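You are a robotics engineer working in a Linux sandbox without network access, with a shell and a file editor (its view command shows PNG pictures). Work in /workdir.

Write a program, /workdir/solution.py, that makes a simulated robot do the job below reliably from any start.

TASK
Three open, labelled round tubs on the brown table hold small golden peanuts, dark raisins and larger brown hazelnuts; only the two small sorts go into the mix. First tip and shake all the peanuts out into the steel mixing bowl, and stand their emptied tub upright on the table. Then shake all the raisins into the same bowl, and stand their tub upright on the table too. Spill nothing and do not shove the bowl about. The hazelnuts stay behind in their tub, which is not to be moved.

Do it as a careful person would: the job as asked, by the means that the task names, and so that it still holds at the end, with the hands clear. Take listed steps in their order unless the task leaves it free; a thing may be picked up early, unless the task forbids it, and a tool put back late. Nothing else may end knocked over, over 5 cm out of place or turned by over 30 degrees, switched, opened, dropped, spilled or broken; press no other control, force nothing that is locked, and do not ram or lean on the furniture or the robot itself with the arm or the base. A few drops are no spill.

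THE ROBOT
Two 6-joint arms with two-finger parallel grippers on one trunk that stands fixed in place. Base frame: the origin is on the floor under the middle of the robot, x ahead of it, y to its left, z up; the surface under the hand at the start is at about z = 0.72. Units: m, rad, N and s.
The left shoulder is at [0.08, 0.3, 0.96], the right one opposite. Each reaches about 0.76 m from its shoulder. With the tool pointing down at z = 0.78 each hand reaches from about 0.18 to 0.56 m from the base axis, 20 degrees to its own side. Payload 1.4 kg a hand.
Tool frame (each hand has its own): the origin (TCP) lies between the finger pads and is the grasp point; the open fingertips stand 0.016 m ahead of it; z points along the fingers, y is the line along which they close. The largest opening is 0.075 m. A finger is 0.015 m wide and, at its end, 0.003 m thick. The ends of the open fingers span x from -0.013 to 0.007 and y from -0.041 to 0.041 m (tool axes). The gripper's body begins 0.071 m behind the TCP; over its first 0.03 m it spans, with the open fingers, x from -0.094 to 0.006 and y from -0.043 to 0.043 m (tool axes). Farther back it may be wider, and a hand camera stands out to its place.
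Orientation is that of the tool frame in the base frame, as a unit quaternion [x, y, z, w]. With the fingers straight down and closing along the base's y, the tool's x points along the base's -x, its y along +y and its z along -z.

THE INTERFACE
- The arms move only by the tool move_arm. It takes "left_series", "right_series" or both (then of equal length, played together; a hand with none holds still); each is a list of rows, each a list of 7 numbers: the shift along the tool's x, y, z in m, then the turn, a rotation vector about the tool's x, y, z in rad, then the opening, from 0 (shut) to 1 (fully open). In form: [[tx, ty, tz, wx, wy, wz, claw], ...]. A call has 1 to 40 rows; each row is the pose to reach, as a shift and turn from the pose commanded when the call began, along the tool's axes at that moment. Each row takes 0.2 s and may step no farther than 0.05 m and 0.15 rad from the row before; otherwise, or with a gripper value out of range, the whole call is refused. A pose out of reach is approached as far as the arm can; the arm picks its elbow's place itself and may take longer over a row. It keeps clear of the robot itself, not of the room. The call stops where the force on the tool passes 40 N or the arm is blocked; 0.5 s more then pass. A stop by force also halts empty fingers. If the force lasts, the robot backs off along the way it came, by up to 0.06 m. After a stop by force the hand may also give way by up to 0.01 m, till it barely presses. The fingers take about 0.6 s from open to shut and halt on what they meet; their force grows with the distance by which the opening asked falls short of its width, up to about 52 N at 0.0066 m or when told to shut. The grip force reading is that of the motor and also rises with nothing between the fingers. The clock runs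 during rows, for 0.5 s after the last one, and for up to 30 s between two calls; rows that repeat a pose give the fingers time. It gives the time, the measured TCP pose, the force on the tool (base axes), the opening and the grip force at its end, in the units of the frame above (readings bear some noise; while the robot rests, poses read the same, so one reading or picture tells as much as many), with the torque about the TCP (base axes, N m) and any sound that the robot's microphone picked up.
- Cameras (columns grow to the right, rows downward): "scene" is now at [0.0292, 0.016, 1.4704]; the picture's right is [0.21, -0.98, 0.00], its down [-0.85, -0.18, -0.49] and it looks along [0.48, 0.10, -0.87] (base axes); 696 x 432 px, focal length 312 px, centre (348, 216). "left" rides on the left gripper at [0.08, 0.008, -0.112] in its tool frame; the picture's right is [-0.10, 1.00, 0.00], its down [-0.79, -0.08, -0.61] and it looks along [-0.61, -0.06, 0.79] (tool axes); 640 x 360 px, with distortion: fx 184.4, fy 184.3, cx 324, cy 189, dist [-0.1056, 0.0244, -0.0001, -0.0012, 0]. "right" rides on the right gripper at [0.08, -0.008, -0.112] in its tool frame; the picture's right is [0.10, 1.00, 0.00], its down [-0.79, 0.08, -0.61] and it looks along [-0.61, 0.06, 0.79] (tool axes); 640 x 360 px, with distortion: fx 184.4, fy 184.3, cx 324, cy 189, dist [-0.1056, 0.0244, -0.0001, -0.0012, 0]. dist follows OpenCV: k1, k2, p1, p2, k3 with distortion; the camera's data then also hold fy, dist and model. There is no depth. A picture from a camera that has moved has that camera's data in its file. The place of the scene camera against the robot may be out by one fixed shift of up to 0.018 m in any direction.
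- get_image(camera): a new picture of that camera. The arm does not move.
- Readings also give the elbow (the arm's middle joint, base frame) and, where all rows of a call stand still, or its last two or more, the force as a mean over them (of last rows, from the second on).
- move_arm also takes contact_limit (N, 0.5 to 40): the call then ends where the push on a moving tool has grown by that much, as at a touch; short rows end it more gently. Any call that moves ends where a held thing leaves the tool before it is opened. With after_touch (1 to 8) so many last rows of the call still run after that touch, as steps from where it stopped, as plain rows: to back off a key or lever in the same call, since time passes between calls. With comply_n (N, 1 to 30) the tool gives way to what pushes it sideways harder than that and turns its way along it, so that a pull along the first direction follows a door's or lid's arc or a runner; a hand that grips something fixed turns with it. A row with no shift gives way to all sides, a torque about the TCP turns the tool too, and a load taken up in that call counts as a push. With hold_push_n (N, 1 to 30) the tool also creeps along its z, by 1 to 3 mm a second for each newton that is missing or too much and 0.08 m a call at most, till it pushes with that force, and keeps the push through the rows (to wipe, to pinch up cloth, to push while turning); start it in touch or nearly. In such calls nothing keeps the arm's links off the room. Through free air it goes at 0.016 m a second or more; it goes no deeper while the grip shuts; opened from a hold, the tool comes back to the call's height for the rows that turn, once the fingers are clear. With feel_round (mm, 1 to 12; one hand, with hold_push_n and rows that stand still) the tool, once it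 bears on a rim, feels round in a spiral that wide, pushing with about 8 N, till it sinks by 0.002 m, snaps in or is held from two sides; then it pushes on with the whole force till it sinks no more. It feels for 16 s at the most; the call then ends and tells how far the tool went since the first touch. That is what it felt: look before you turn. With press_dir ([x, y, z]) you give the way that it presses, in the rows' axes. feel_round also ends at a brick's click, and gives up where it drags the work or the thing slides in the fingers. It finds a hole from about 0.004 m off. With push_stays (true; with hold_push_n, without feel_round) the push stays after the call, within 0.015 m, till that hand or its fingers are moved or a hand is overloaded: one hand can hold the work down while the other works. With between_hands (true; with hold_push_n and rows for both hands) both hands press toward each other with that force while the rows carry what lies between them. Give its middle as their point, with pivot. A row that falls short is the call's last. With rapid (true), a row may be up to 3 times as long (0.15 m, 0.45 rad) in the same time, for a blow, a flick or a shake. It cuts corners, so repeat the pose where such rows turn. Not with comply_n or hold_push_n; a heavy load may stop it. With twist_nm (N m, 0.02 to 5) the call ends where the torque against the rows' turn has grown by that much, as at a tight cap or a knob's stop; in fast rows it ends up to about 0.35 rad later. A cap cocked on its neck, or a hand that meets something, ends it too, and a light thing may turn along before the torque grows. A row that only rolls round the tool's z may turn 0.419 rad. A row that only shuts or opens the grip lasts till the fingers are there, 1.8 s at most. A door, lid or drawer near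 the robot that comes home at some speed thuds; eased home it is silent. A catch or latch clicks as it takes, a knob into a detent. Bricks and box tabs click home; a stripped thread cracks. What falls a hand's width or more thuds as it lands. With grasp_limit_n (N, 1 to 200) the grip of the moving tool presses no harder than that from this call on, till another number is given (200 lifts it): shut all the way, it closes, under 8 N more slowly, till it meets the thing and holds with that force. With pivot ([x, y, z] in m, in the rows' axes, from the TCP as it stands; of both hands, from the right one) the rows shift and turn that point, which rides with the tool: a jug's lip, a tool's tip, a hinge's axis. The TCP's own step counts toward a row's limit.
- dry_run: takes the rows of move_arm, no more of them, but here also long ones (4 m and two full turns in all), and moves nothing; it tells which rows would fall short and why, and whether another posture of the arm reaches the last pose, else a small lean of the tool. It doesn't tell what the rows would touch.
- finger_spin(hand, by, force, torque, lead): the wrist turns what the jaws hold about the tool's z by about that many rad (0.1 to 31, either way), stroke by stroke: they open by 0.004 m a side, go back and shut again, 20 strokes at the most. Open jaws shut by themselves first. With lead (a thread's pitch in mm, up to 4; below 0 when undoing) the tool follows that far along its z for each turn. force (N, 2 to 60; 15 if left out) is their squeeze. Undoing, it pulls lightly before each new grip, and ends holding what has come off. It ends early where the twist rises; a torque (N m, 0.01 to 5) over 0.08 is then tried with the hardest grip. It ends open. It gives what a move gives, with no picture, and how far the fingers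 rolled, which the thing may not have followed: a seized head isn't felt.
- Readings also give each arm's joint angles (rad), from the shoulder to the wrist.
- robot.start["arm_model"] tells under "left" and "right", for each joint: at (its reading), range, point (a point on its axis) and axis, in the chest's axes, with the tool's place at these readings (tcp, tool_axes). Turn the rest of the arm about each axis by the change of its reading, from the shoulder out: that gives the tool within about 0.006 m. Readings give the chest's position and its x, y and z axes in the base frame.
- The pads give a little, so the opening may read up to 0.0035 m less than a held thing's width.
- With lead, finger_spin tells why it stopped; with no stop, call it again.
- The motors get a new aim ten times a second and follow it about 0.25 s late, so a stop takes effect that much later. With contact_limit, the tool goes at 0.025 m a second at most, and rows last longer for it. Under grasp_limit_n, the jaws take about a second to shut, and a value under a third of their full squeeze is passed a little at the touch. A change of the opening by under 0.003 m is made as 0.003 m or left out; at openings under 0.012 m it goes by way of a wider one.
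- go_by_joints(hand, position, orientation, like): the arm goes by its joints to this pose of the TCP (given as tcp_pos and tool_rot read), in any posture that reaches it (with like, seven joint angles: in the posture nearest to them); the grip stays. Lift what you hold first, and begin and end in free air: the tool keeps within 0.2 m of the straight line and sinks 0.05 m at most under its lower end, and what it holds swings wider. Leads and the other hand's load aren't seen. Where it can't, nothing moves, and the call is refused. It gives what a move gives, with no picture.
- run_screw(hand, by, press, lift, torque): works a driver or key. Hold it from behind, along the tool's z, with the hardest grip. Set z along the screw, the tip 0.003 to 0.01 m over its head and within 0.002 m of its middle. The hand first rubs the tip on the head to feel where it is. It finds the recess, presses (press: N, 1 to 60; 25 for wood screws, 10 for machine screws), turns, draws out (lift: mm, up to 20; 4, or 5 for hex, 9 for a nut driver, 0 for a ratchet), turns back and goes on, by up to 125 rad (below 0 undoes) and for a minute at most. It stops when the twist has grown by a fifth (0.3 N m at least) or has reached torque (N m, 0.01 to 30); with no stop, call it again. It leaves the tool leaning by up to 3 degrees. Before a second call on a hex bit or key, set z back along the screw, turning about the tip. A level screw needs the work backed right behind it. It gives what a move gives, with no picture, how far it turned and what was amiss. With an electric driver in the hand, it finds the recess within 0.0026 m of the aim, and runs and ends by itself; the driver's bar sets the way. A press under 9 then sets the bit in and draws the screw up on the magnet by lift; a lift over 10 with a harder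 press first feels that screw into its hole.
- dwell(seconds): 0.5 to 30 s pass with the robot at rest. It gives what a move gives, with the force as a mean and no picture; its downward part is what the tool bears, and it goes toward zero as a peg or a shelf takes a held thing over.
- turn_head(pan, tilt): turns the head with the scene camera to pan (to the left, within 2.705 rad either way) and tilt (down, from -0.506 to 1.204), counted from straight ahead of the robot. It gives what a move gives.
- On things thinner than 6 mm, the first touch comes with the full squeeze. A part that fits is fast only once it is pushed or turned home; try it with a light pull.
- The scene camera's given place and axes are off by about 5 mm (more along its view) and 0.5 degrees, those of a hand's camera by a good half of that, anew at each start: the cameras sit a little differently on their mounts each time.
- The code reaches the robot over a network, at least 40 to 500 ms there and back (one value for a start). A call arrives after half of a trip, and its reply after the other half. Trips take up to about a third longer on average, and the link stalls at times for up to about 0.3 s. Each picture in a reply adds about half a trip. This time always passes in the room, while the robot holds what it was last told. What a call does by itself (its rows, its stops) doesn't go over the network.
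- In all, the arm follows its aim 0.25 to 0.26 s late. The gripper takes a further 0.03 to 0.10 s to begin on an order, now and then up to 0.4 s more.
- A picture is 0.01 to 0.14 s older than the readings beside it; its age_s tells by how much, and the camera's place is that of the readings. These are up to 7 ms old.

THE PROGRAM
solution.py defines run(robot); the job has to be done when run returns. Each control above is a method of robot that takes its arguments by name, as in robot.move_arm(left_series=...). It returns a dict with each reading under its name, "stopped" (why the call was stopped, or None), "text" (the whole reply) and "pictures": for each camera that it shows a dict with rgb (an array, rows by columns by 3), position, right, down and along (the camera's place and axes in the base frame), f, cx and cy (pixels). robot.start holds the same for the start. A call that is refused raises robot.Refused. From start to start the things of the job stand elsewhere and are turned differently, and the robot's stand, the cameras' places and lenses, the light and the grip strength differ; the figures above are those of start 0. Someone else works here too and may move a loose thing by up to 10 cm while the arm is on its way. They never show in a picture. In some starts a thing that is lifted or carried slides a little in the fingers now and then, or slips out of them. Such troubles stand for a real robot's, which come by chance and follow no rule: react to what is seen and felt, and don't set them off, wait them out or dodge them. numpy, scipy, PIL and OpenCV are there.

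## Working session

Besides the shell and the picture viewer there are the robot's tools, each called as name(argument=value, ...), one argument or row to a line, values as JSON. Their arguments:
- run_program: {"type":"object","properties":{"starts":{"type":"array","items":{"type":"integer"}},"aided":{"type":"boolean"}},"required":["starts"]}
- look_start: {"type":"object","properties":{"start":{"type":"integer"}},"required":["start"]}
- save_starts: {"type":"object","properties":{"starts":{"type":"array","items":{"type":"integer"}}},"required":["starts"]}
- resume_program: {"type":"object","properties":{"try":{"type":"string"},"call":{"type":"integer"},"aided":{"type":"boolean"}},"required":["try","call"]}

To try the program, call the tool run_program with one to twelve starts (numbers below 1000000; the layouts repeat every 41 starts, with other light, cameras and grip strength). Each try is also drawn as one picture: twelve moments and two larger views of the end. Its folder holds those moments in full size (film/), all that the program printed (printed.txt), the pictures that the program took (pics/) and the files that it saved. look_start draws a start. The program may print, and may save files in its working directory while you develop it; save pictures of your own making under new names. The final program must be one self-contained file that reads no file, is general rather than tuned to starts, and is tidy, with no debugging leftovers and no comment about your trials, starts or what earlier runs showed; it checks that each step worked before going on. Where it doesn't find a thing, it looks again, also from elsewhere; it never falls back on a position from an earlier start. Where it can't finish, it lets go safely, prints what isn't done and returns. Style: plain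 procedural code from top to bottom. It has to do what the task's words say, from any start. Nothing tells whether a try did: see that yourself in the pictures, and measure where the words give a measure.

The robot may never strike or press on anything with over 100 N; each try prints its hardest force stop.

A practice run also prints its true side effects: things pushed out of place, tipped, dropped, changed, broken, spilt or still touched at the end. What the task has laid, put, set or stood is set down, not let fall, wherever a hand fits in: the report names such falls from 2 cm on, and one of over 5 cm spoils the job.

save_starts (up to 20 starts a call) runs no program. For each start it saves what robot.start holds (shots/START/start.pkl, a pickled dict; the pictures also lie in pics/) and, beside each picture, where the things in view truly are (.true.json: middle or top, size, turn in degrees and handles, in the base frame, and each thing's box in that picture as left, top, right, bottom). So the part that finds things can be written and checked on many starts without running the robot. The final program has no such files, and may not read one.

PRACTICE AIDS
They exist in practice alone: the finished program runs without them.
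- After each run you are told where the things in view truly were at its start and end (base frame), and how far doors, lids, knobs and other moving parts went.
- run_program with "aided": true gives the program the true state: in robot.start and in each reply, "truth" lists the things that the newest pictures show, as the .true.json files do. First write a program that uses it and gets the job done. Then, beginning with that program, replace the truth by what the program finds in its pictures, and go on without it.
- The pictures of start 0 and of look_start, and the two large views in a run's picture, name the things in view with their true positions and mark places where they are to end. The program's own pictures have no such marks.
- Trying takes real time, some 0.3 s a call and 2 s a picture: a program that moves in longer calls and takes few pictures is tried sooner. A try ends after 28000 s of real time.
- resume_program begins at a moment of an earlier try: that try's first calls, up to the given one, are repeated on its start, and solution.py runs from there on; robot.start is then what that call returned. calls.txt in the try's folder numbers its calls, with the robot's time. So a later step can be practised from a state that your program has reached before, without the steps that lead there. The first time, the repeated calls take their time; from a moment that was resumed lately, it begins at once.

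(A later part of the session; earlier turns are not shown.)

View /workdir/dev/m1.png

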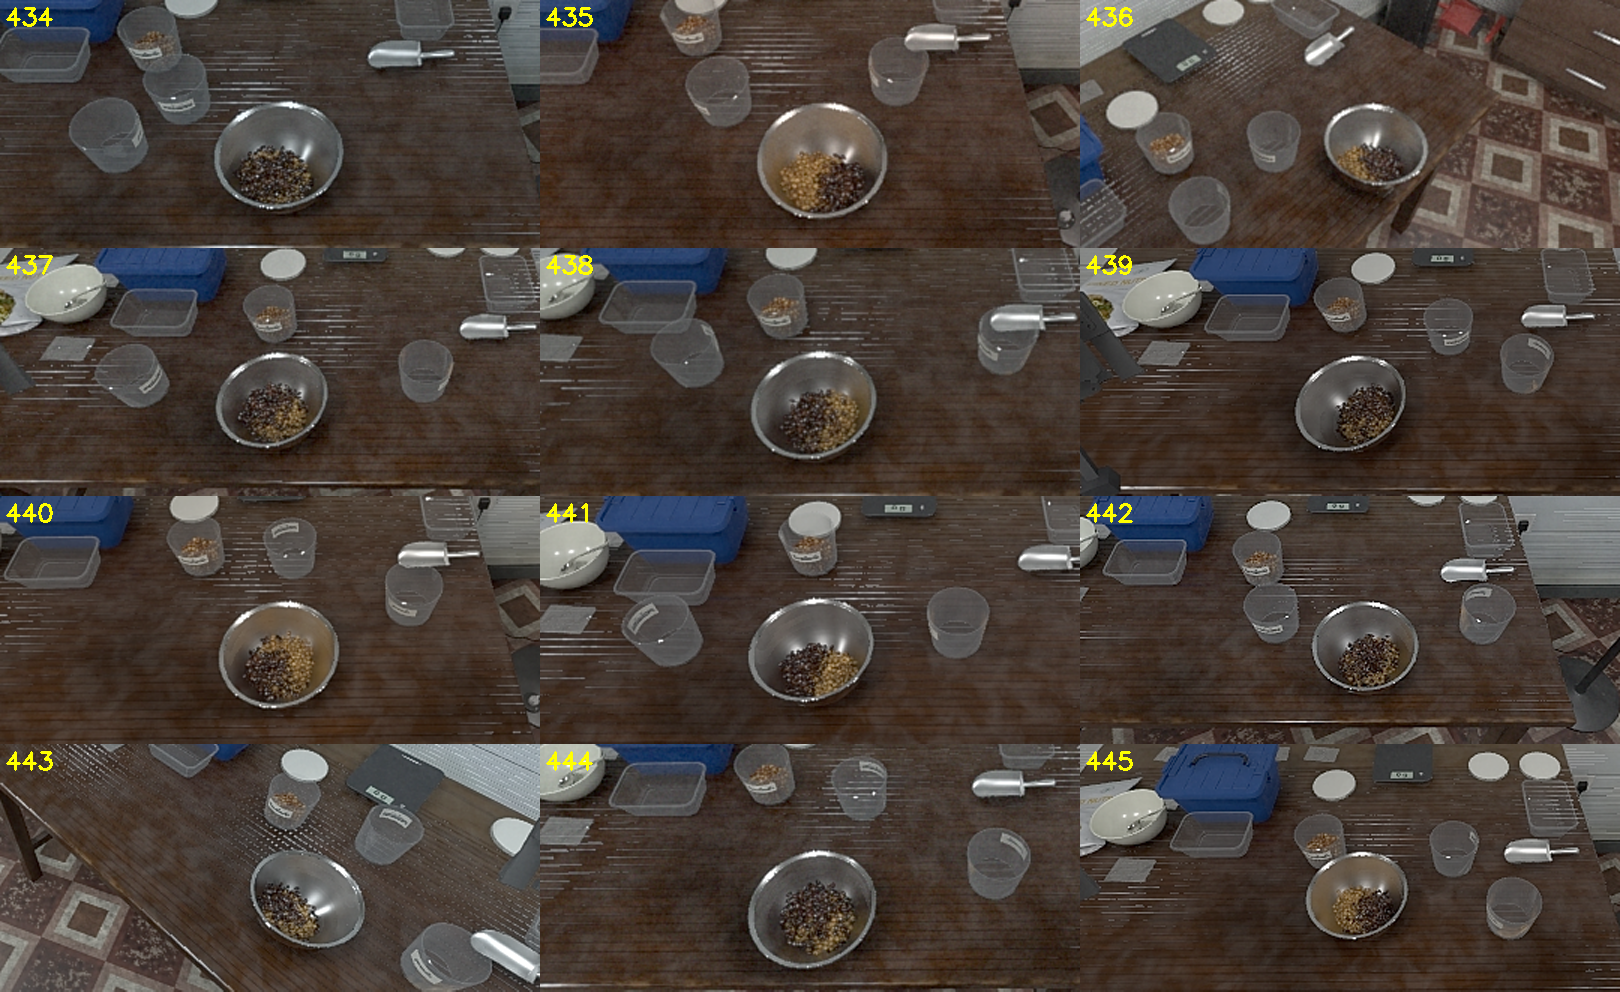

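View /workdir/dev/m0.png

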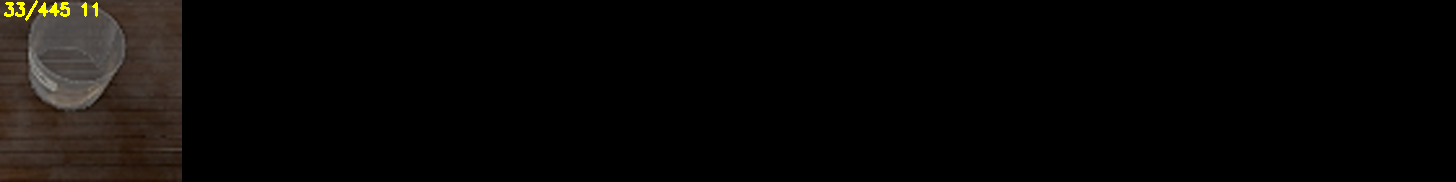

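run_program(
  starts=[446,447,448,449,450],
)

```text
start 446: the program ran to its end; ended at 211 s after 114 calls; force stops 0; side effects: none; picture: runs/034_start446/film.png
truly, at the start (base frame, m): tub of peanuts middle [0.695, -0.084, 0.764], turned -85.0 degrees; steel mixing bowl middle [0.492, 0.204, 0.77], turned 78.0 degrees; brown table top [0.778, 0.33, 0.72], turned -90.0 degrees; tub of raisins middle [0.762, 0.106, 0.764], turned 118.0 degrees; clear tub middle [0.75, 0.539, 0.747], turned -90.0 degrees
truly, at the end (base frame, m): tub of peanuts middle [0.581, -0.05, 0.764], turned -106.0 degrees; steel mixing bowl middle [0.492, 0.204, 0.77], turned 78.0 degrees; brown table top [0.778, 0.33, 0.72], turned -90.0 degrees; tub of raisins middle [0.591, 0.439, 0.764], turned -178.0 degrees
truly, parts that move: right box latch turns from 0 (shut) to 80 (open) degrees: 0 at the start, 0 to 0 on the way, 0 at the end; kitchen scale tare button slides from 0 (shut) to 2 (open) mm: -0 at the start, -0 to -0 on the way, -0 at the end; storage box handle turns from 0 (shut) to 180 (open) degrees: -0 at the start, -0 to -0 on the way, -0 at the end; left box latch turns from 0 (shut) to 80 (open) degrees: 0 at the start, 0 to 0 on the way, 0 at the end

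start 447: the program ran to its end; ended at 407 s after 219 calls; force stops 0; side effects: none; picture: runs/034_start447/film.png
truly, at the start (base frame, m): tub of peanuts middle [0.739, -0.077, 0.764], turned -30.0 degrees; steel mixing bowl middle [0.46, 0.222, 0.77], turned 98.0 degrees; brown table top [0.728, 0.33, 0.72], turned -90.0 degrees; tub of raisins middle [0.733, 0.094, 0.764], turned 160.0 degrees; tub of hazelnuts middle [0.764, 0.27, 0.764], turned -90.0 degrees; flour scoop middle [0.754, -0.25, 0.736], turned -90.0 degrees; clear tub middle [0.7, 0.539, 0.747], turned -90.0 degrees
truly, at the end (base frame, m): tub of peanuts middle [0.51, -0.008, 0.764], turned -24.0 degrees; steel mixing bowl middle [0.46, 0.222, 0.77], turned 98.0 degrees; brown table top [0.728, 0.33, 0.72], turned -90.0 degrees; tub of raisins middle [0.558, 0.464, 0.764], turned -135.0 degrees
truly, parts that move: kitchen scale tare button slides from 0 (shut) to 2 (open) mm: -0 at the start, -0 to -0 on the way, -0 at the end; right box latch turns from 0 (shut) to 80 (open) degrees: 0 at the start, 0 to 0 on the way, 0 at the end; storage box handle turns from 0 (shut) to 180 (open) degrees: -0 at the start, -0 to -0 on the way, -0 at the end; left box latch turns from 0 (shut) to 80 (open) degrees: 0 at the start, 0 to 0 on the way, 0 at the end
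Starting over: the fingers hold only the brim

start 448: the program ran to its end; ended at 246 s after 135 calls; force stops 0; side effects: none; picture: runs/034_start448/film.png
truly, at the start (base frame, m): tub of peanuts middle [0.511, -0.082, 0.764], turned -5.0 degrees; steel mixing bowl middle [0.432, 0.116, 0.77], turned 0.0 degrees; brown table top [0.728, 0.33, 0.72], turned -90.0 degrees; tub of raisins middle [0.644, 0.086, 0.764], turned -152.0 degrees; tub of hazelnuts middle [0.671, 0.27, 0.764], turned -90.0 degrees; flour scoop middle [0.661, -0.25, 0.736], turned -90.0 degrees; clear tub middle [0.7, 0.539, 0.747], turned -90.0 degrees; clear tub middle [0.791, -0.28, 0.747], turned 0.0 degrees
truly, at the end (base frame, m): tub of peanuts middle [0.448, -0.141, 0.764], turned -52.0 degrees; steel mixing bowl middle [0.432, 0.116, 0.77], turned 0.0 degrees; brown table top [0.728, 0.33, 0.72], turned -90.0 degrees; tub of raisins middle [0.507, 0.326, 0.764], turned -163.0 degrees
truly, parts that move: right box latch turns from 0 (shut) to 80 (open) degrees: 0 at the start, 0 to 0 on the way, 0 at the end; storage box handle turns from 0 (shut) to 180 (open) degrees: -0 at the start, -0 to -0 on the way, -0 at the end; left box latch turns from 0 (shut) to 80 (open) degrees: 0 at the start, 0 to 0 on the way, 0 at the end
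Starting over: the tub is not where it was seen

start 449: the program ran to its end; ended at 212 s after 113 calls; force stops 0; side effects: none; picture: runs/034_start449/film.png
truly, at the start (base frame, m): tub of peanuts middle [0.467, -0.109, 0.764], turned -138.0 degrees; steel mixing bowl middle [0.415, 0.144, 0.77], turned 0.0 degrees; brown table top [0.728, 0.33, 0.72], turned -90.0 degrees; tub of raisins middle [0.72, 0.047, 0.764], turned -143.0 degrees; tub of hazelnuts middle [0.647, 0.27, 0.764], turned -90.0 degrees; flour scoop middle [0.637, -0.25, 0.736], turned -90.0 degrees; clear tub middle [0.767, -0.28, 0.747], turned 0.0 degrees; clear tub middle [0.7, 0.539, 0.747], turned -90.0 degrees
truly, at the end (base frame, m): tub of peanuts middle [0.486, -0.096, 0.764], turned -118.0 degrees; steel mixing bowl middle [0.415, 0.144, 0.77], turned 0.0 degrees; brown table top [0.728, 0.33, 0.72], turned -90.0 degrees; tub of raisins middle [0.542, 0.518, 0.764], turned -45.0 degrees
truly, parts that move: kitchen scale tare button slides from 0 (shut) to 2 (open) mm: -0 at the start, -0 to -0 on the way, -0 at the end; right box latch turns from 0 (shut) to 80 (open) degrees: 0 at the start, 0 to 0 on the way, 0 at the end; storage box handle turns from 0 (shut) to 180 (open) degrees: -0 at the start, -0 to -0 on the way, -0 at the end; left box latch turns from 0 (shut) to 80 (open) degrees: 0 at the start, 0 to 0 on the way, 0 at the end

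start 450: the program ran to its end; ended at 224 s after 123 calls; force stops 0; side effects: none; picture: runs/034_start450/film.png
truly, at the start (base frame, m): tub of peanuts middle [0.782, -0.119, 0.764], turned -2.0 degrees; steel mixing bowl middle [0.459, 0.07, 0.77], turned -63.0 degrees; brown table top [0.728, 0.28, 0.72], turned -90.0 degrees; tub of raisins middle [0.713, 0.039, 0.764], turned -111.0 degrees; flour scoop middle [0.72, -0.332, 0.736], turned -90.0 degrees; tub of hazelnuts middle [0.73, 0.188, 0.764], turned -90.0 degrees; clear tub middle [0.7, 0.489, 0.747], turned -90.0 degrees
truly, at the end (base frame, m): tub of peanuts middle [0.62, -0.16, 0.764], turned 51.0 degrees; steel mixing bowl middle [0.459, 0.07, 0.77], turned -63.0 degrees; brown table top [0.728, 0.28, 0.72], turned -90.0 degrees; tub of raisins middle [0.568, 0.306, 0.764], turned -52.0 degrees
truly, parts that move: kitchen scale tare button slides from 0 (shut) to 2 (open) mm: -0 at the start, -0 to -0 on the way, -0 at the end; right box latch turns from 0 (shut) to 80 (open) degrees: 0 at the start, 0 to 0 on the way, 0 at the end; storage box handle turns from 0 (shut) to 180 (open) degrees: -0 at the start, -0 to -0 on the way, -0 at the end; left box latch turns from 0 (shut) to 80 (open) degrees: 0 at the start, 0 to 0 on the way, 0 at the end
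```

```bash
cd /workdir && cat runs/033_start436/calls.txt | cut -c1-110 | awk '{print}' | head -260 | awk 'NR%1==0' | cut -c1-70 | paste - - - | column -t -s$'\t' | head -90; grep -n "not where it was seen" solution.py
```

```text
873:        raise Hitch("the tub is not where it was seen")
936:        raise Hitch("the tub is not where it was seen")
997:            raise Hitch("the bowl is not where it was seen")bash: column: command not found
```

```bash
cd /workdir && python3 dev/t_end.py 034 0 12 && cp dev/m0.png dev/m1.png && python3 dev/t_stray.py 034 8; sed -n 835,1112p solution.py
```

```text
0
            bot["overview"] = picture
        for name, xy in find_things(picture, TUBS, bot["world"], bot["poured"], hidden).items():
            if name not in found and all(np.linalg.norm(xy - other) > 0.09 for other in found.values()):
                found[name] = xy
        if len(found) == 1 + len(TUBS):
            break
    bot["world"].update(found)
    return set(found)


def watch(bot, but):
    """Follow what has been moved, as far as the scene camera sees past the arm. Returns the names moved."""
    world = bot["world"]
    found = find_things(snap(bot, "scene")[0], [name for name in TUBS if name in world and name != but],
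                        world, bot["poured"])
    moved = {name: xy for name, xy in found.items() if 0.025 < np.linalg.norm(xy - world[name]) < 0.15}
    world.update(moved)
    return set(moved)


def correct_scene(bot, error):
    """Take up the scene camera's error as a hand camera has measured it: in part, since that one errs too."""
    error = 0.6 * error
    bot["shift"] = bot["shift"] + error
    bot["world"].update({name: xy + error for name, xy in bot["world"].items()})
    bot["overview"]["position"] = bot["overview"]["position"] + at_height(error, 0)


def see_tub(bot, hand, guess, axis, shift, lean, least):
    """The middle of the rim of a standing tub near guess, and its axis, as the hand's camera sees them.

    The tub stands upright, so its seeming lean is the error of the hand's reading; that is taken out of its place.
    """
    picture, hidden = snap(bot, hand)
    p, _ = pose_of(bot, hand)
    guess = p + rot(np.cross(UP, axis)) @ (guess - p)
    centre, axis, score = fit(picture, edge_maps(picture, 5, hidden), "tub", guess, axis, shift, lean)
    if score < least:
        raise Hitch("the tub is not where it was seen")
    return p + rot(np.cross(axis, UP)) @ (centre - p), axis


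def see_hold(bot, hand):
    """Measure anew how the tub lies in the fingers. Returns the picture and its edge maps."""
    picture, hidden = snap(bot, hand)
    maps = edge_maps(picture, 5, hidden)
    p, R = pose_of(bot, hand)
    in_tool = {**picture, "position": R.T @ (picture["position"] - p),
               **{way: R.T @ picture[way] for way in ("right", "down", "along")}}
    centre, frame = bot["hold"]
    side = np.sign(centre[1])
    # The wall runs through the jaws, so the tub is free only to slide along them and turn between them.
    centre[1] = side * (TUB_R - 0.004)
    axis = unit(frame[:, 2] * [1, 0, 1] + [0, side * TAPER, 0])
    # As long as the jaws stand as they did at the last look, it has hardly moved.
    gap = bot["reading"][hand + "_finger_gap"]
    slack = 0.5 if abs(gap - bot["gap seen"]) < 0.0005 else 1.0
    bot["gap seen"] = gap
    best = fit(in_tool, maps, "tub", centre, axis, [0.008 * slack, 0.003, 0.008 * slack], [2 * DEG, 7 * DEG * slack])
    if best[2] < 0.34:
        # It may have slid and sagged far. But jaws that stand wide still have much of the wall between them.
        centre, frame = flip(pinch(-side, 0.8 * bot["slant"]))
        far = fit(in_tool, maps, "tub", centre - 0.012 * frame[:, 2], frame[:, 2], [0.013, 0.003, 0.013],
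                  [2 * DEG, 12 * DEG])
        if far[2] > best[2] + 0.02 and far[0] @ far[1] > 4 * gap - 0.018:
            best = far
    centre, axis, _ = best
    x = unit(np.cross([0, 1, 0], axis))
    bot["hold"] = centre, np.stack([x, np.cross(axis, x), axis], -1)
    return picture, maps


def hold_is_poor(bot, hand):
    """Whether the fingers have only the brim. The more of the curved wall they have, the wider they stand."""
    return 3 * bot["reading"][hand + "_finger_gap"] - flip(bot["hold"])[0][2] < 0.023


# ---------------------------------------------------------------- the steps of the job


def go_and_look(bot, name):
    """Bring a hand near a tub and measure it. Returns the pinch to make, the middle of the rim and the axis."""
    world = bot["world"]
    table = pour_table(world, name)
    pick = plan_far_pick(table, world, name, (0.01, 0.02, 0.035))
    if not pick:
        raise Hitch("no hand reaches the tub")
    hand = pick["hand"]
    look, _ = approach(pick_pose(pick, world[name]))
    swing_to(bot, hand, (look[0] + UP * 0.08 + 0.03 * homeward(hand, look), look[1]))
    bot["gap"][hand] = PINCH_GAP
    glide(bot, hand, [look])
    if watch(bot, name):
        raise Hitch("something has been moved")
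    centre, axis = see_tub(bot, hand, at_height(world[name], TUB_Z), UP, 0.018, 3 * DEG, 0.42)
    error = centre[:2] - world[name]
    if np.linalg.norm(error) > 0.025:
        # Either the tub has been moved or the scene camera is off. A second survey tells which.
        before = world[name]
        if name in survey(bot) and np.linalg.norm(world[name] - before) < 0.012:
            correct_scene(bot, error)
        raise Hitch("the tub is not where it was seen")
    correct_scene(bot, error)
    world[name] = centre[:2]
    table = [row for row in table if row[:3] == (hand, pick["side"], pick["slant"])]
    pick = plan_far_pick(table, world, name, (0.008, 0.016))
    if not pick:
        raise Hitch("the hand does not reach the tub")
    return pick, centre, axis


def take(bot, name):
    """Pinch a tub's wall and lift it off the table. Returns the hand."""
    pick, centre, axis = go_and_look(bot, name)
    hand = pick["hand"]
    reach(bot, hand, approach(pick_pose(pick, centre, centre[2])), 0.015, 0.005)
    centre, axis = see_tub(bot, hand, centre, unit(0.7 * axis + 0.3 * UP), 0.007, 2 * DEG, 0.3)
    pose = pick_pose(pick, centre, centre[2])
    reach(bot, hand, [pose], 0.015, 0.003)
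    bot["taken"], bot["slant"] = (name, pose), pick["slant"]
    bot["hold"], bot["gap seen"] = flip(pinch(pick["side"], pick["slant"])), FULL_GAP
    set_gap(bot, hand, 0.0, sinking(pick["tip"]))
    for _ in range(2):
        if holds_wall(bot, hand) and bot["reading"][hand + "_gripper_force"] < 42:
            play(bot, hand, [bot["aim"][hand]] * 3, [0.0095, 0, 0])
    if not holds_wall(bot, hand):
        raise Hitch("the fingers have missed the tub's wall")
    # On its way up, and with a load, the hand hangs below its command.
    bot["trim"] = UP * 0.012
    reach(bot, hand, [raised(pose, 0.028)], 0.008, 0.01)
    see_hold(bot, hand)
    if hold_is_poor(bot, hand):
        raise Hitch("the fingers hold only the brim")
    return hand


def carry_to_bowl(bot, hand, name):
    """Bring the tub upright over the bowl. Returns the frames of the pour, or None if this hold allows none."""
    for _ in range(3):
        pours = plan_pours(hand, bot["hold"], bot["world"], name)
        _, frames, poses = plan_carry_and_pour(hand, pose_of(bot, hand), bot["hold"], bot["world"], name, pours)
        if poses is None:
            break
        reach(bot, hand, poses[:2], 0.015, 0.008)
        glide(bot, hand, poses[2:])
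        if "bowl" not in watch(bot, name):
            return frames
    return None


def pour(bot, hand, name, frames):
    """Tip the tub and shake it out over the bowl, then bring it upright again."""
    world = bot["world"]
    trail = list(zip(*pour_poses(frames, bot["hold"], world["bowl"])[:2]))
    trail = trail[:np.argmax(frames[:, 2, 2] < np.cos(48 * DEG))]
    try:
        glide(bot, hand, trail[::2] + trail[-1:])
        picture, maps = see_hold(bot, hand)
        tub = tub_points(*pose_of(bot, hand), bot["hold"])
        maps[region(picture, tub, 6) & ~region(picture, 0.85 * tub + 0.15 * tub.mean(0))] = UNSEEN
        bowl, _, score = fit(picture, maps, "bowl", at_height(world["bowl"], BOWL_Z), UP, [0.02, 0.02, 0.006], 3 * DEG)
        if score < (0.3 if np.linalg.norm(bowl[:2] - world["bowl"]) < 0.045 else 0.38):
            raise Hitch("the bowl is not where it was seen")
        world["bowl"] = bowl[:2]
        pours = plan_pours(hand, bot["hold"], world, name, bot["aim"][hand][1] @ bot["hold"][1])
        if not pours or hold_is_poor(bot, hand):
            raise Hitch("the tub has slid too far in the fingers")
        frames = pours[0][1][::2]
        p, R, _ = pour_poses(frames, bot["hold"], world["bowl"])
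        trail += list(zip(p, R))
        bot["poured"].append(name)
        shake = np.where(np.arange(len(p)) % 2, -0.03, 0.012) * (frames[:, 2, 2] < np.cos(95 * DEG))
        glide(bot, hand, list(zip(p + shake[:, None] * frames[:, :, 2], R)), 0.048)
        glide(bot, hand, [(p[-1] + by * frames[-1, :, 2], R[-1]) for by in [0] + [-0.032, 0.012] * 7 + [-0.015]], 0.048)
    finally:
        now = np.argmin([apart(pose_of(bot, hand), pose)[1] for pose in trail])
        glide(bot, hand, [raised(pose, 0.012) for pose in trail[max(now - 3, 0)::-3] + trail[:1]], 0.03, 0.12)


def lower_and_release(bot, hand, pose):
    """Lower the tub till the table stops it, which should be at pose, then open and draw the hand away."""
    bot["trim"] = np.zeros(3)
    glide(bot, hand, [raised(pose, 0.04), raised(pose, 0.022)], 0.008)
    stalls = 0
    for _ in range(14):
        before = pose_of(bot, hand)[0][2] - pose[0][2]
        play(bot, hand, [raised(bot["aim"][hand], -by) for by in (0.003, 0.006)], [0, 0])
        height = pose_of(bot, hand)[0][2] - pose[0][2]
        stalls = stalls + 1 if before - height < 0.0025 else 0
        stands = stalls >= (1 if height < 0.004 else 2 if height < 0.02 else 3)
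        if stands or height < -0.025 or bot["reading"]["stopped"]:
            break
    if height > 0.035:
        raise Hitch("the tub does not come down to the table")
    set_gap(bot, hand, PINCH_GAP)
    look, hover = approach(raised(pose, max(height, 0) + 0.01))
    glide(bot, hand, [hover, look], 0.015)


def put_down(bot, hand):
    """Stand the held tub on a bare part of the table, and strike it off the list if it is seen to be empty."""
    world, name = bot["world"], bot["taken"][0]
    waiting = [other for other in bot["to do"] if other in world and (other != name or name not in bot["poured"])]
    see_hold(bot, hand)
    place = plan_place(hand, pose_of(bot, hand), bot["hold"], world, name,
                       bare_spots(bot["overview"], world, name), waiting[0] if waiting else None)
    if not place:
        raise Hitch("there is no free place for the tub")
    glide(bot, hand, place["poses"][:-1] + [raised(place["poses"][-1], 0.005)])
    picture, _ = see_hold(bot, hand)
    if name in bot["poured"] and name in bot["to do"]:
        p, R = pose_of(bot, hand)
        if not pieces_left(picture, p + R @ bot["hold"][0], R @ bot["hold"][1], world, name):
            bot["to do"].remove(name)
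        elif bot["poured"].count(name) == 3:
            print(f"Not done: some {name} seem to stay in their tub")
            bot["to do"].remove(name)
    lower_and_release(bot, hand, on_tub(place["xy"], place["heading"], flip(bot["hold"])))
    world[name] = place["xy"]


def put_back(bot, hand):
    """Stand the held tub where it was taken up."""
    name, (p, R) = bot["taken"]
    home = homeward(hand, (p, R))
    # A tub that tilted in the pinch has swung its foot outward; the hand makes up for that where it has room.
    for nearer in np.linspace(0.07 * abs(R[2, 1]), 0, 5):
        if clearance(hand, *arm_balls(hand, p + nearer * home, R)[2:], obstacles(bot["world"], name)) > 0.012:
            break
    now = pose_of(bot, hand)
    if np.linalg.norm((now[0] - p)[:2]) > 0.04:
        height = max(now[0][2], CARRY_Z + TUB_H)
        glide(bot, hand, [(at_height(now[0], height), now[1]), (at_height(p + 0.05 * home, height), R)])
    lower_and_release(bot, hand, (p + nearer * home, R))


def empty_tub(bot, name):
    """One go at a tub: find it, take it, pour it out and stand it down."""
    missing = {"bowl", name} - survey(bot)
    if missing:
        raise Hitch("not found: " + ", ".join(sorted(missing)))
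    hand = take(bot, name)
    frames = carry_to_bowl(bot, hand, name)
    if frames is not None:
        pour(bot, hand, name, frames)
    put_down(bot, hand)


def let_go(bot):
    """Stand down what a hand still holds, and take the hands away from the table."""
    for hand in SIDE:
        for stand_down in (put_down, put_back, put_back):
            try:
                if holds_wall(bot, hand):
                    stand_down(bot, hand)
                park(bot, hand)
                break
            except (Hitch, bot["robot"].Refused) as why:
                print(f"The {hand} hand could not be cleared at once: {why}")


def run(robot):
    bot = {"robot": robot, "reading": robot.start, "gap": {hand: FULL_GAP for hand in SIDE}, "trim": np.zeros(3),
           "world": {}, "shift": np.zeros(2), "to do": ["peanuts", "raisins"], "poured": []}
    bot["aim"] = {hand: pose_of(bot, hand) for hand in SIDE}
    for _ in range(16):
        try:
            if bot["to do"]:
                empty_tub(bot, bot["to do"][0])
            else:
                for name in sorted({"bowl", *TUBS} - survey(bot)):
                    print(f"Not seen standing at the end: {name}")
                return
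        except (Hitch, robot.Refused) as why:
            print(f"Starting over: {why}")
            let_go(bot)
    let_go(bot)
    print("Not done:", ", ".join(f"emptying the tub of {name}" for name in bot["to do"]) or "the last look")Traceback (most recent call last):
  File "/workdir/dev/t_stray.py", line 21, in <module>
    mont([i for _,i in sorted(ims,key=lambda x:-x[0])[:24]],'/workdir/dev/m0.png',8)
    ~~~~^^^^^^^^^^^^^^^^^^^^^^^^^^^^^^^^^^^^^^^^^^^^^^^^^^^^^^^^^^^^^^^^^^^^^^^^^^^^
  File "/workdir/dev/mont.py", line 3, in mont
    H=max(i.shape[0] for i in ims);W=max(i.shape[1] for i in ims)
ValueError: max() iterable argument is empty
```

View /workdir/runs/033_start436/film.png

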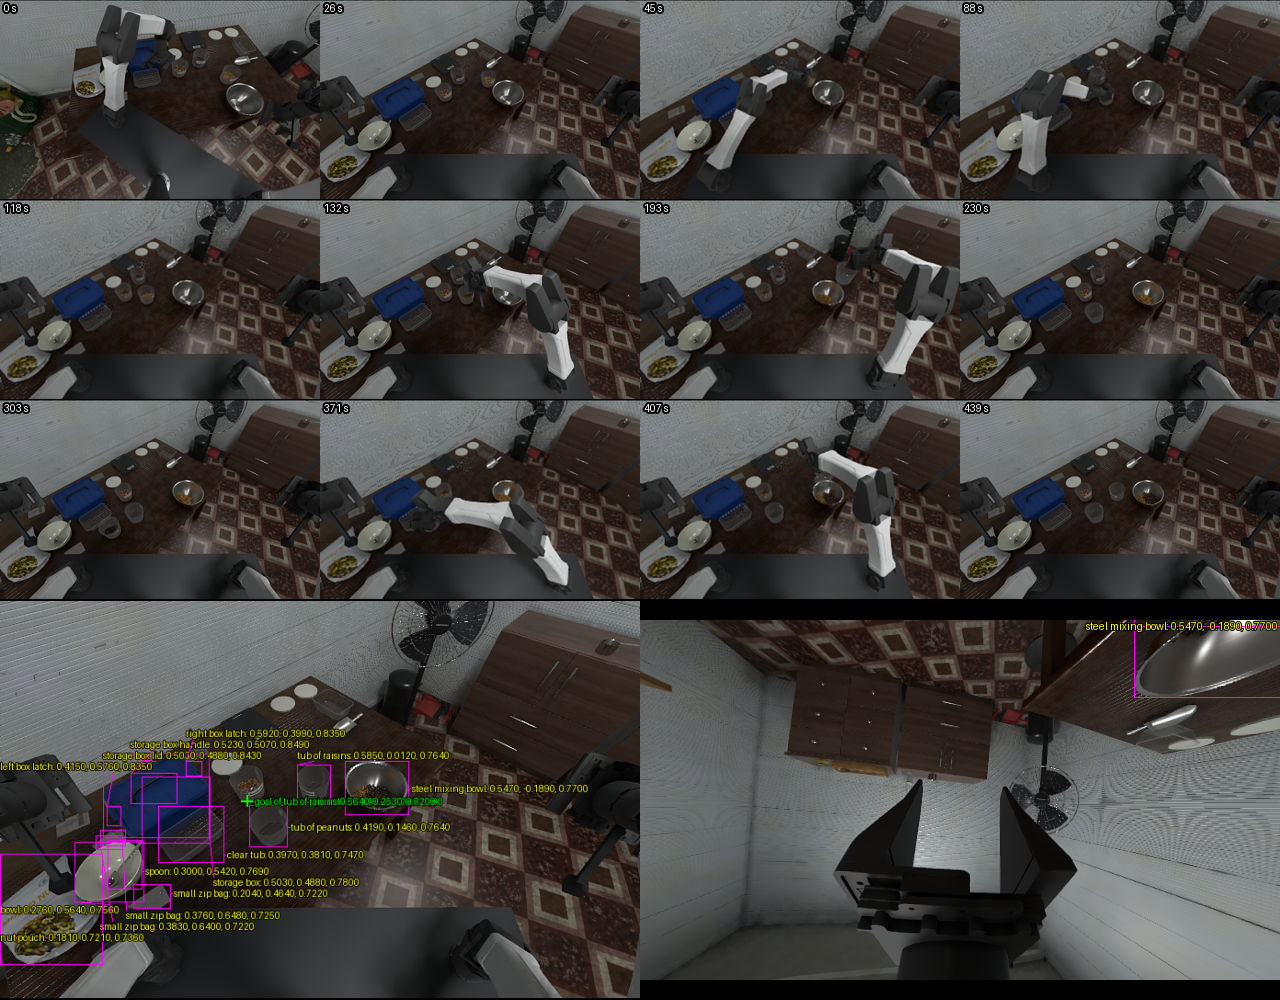

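View /workdir/dev/m1.png

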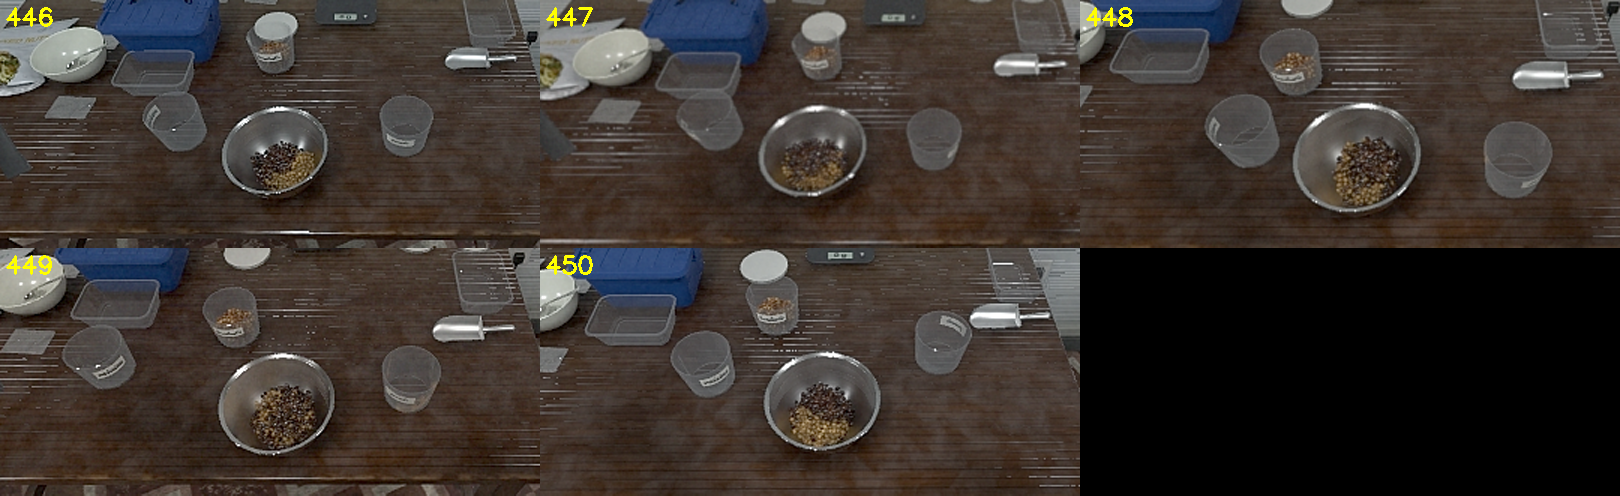

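```bash
cd /workdir && for d in runs/031_* runs/032_* runs/033_* runs/034_*; do if [ -s $d/printed.txt ]; then sed "s|^|${d#runs/}: |" $d/printed.txt; fi; done; cmp solution.py dev_v5/solution.py && echo same; grep -nE "open\(|pickle|truth|imwrite|np\.load|np\.save" solution.py; sed -n 1,30p solution.py
```

```text
031_start410: Starting over: the tub is not where it was seen
031_start412: Starting over: the tub is not where it was seen
031_start412: Starting over: the fingers hold only the brim
031_start413: Starting over: the bowl is not where it was seen
031_start416: Starting over: the tub is not in the fingers
031_start418: Starting over: the tub has slid too far in the fingers
031_start418: Starting over: the tub is not in the fingers
031_start420: Starting over: the tub is not where it was seen
032_start425: Starting over: the bowl is not where it was seen
032_start427: Starting over: the tub is not in the fingers
032_start427: Starting over: the tub is not in the fingers
032_start428: Starting over: the tub is not where it was seen
032_start430: Starting over: the fingers have missed the tub's wall
033_start434: Starting over: the tub is not where it was seen
033_start434: Starting over: the fingers hold only the brim
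033_start436: Starting over: the tub is not where it was seen
033_start436: Starting over: the tub is not where it was seen
033_start436: Starting over: the tub is not where it was seen
033_start437: Starting over: the tub is not where it was seen
033_start437: Starting over: the bowl is not where it was seen
033_start442: Starting over: the fingers hold only the brim
034_start447: Starting over: the fingers hold only the brim
034_start448: Starting over: the tub is not where it was seen
same
"""Pour the peanuts, then the raisins, into the steel bowl and stand both tubs upright again.

A tub is wider than the jaws, so it is pinched by its wall. A pose is a pair (position, rotation
matrix) in the base frame; a path is the same pair with one leading axis.
"""
import re

import cv2
import numpy as np
from scipy.optimize import linear_sum_assignment
from scipy.spatial.transform import Rotation

DEG = np.pi / 180
UP = np.array([0.0, 0.0, 1.0])
SIDE = {"left": 1, "right": -1}

TABLE_Z = 0.72
TUB_R, TUB_FOOT_R, TUB_H = 0.053, 0.046, 0.088
BOWL_R, BOWL_FOOT_R, BOWL_H = 0.099, 0.041, 0.1
TUB_Z, BOWL_Z = TABLE_Z + TUB_H, TABLE_Z + BOWL_H
TAPER = np.arctan2(TUB_R - TUB_FOOT_R, TUB_H)

# ---------------------------------------------------------------- geometry


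def turn(axis, angle):
    """Rotation matrices about the x, y or z axis (0, 1, 2) for an array of angles."""
    angle = np.asarray(angle, float)
    i, j = (axis + 1) % 3, (axis + 2) % 3
    R = np.zeros(angle.shape + (3, 3))
```

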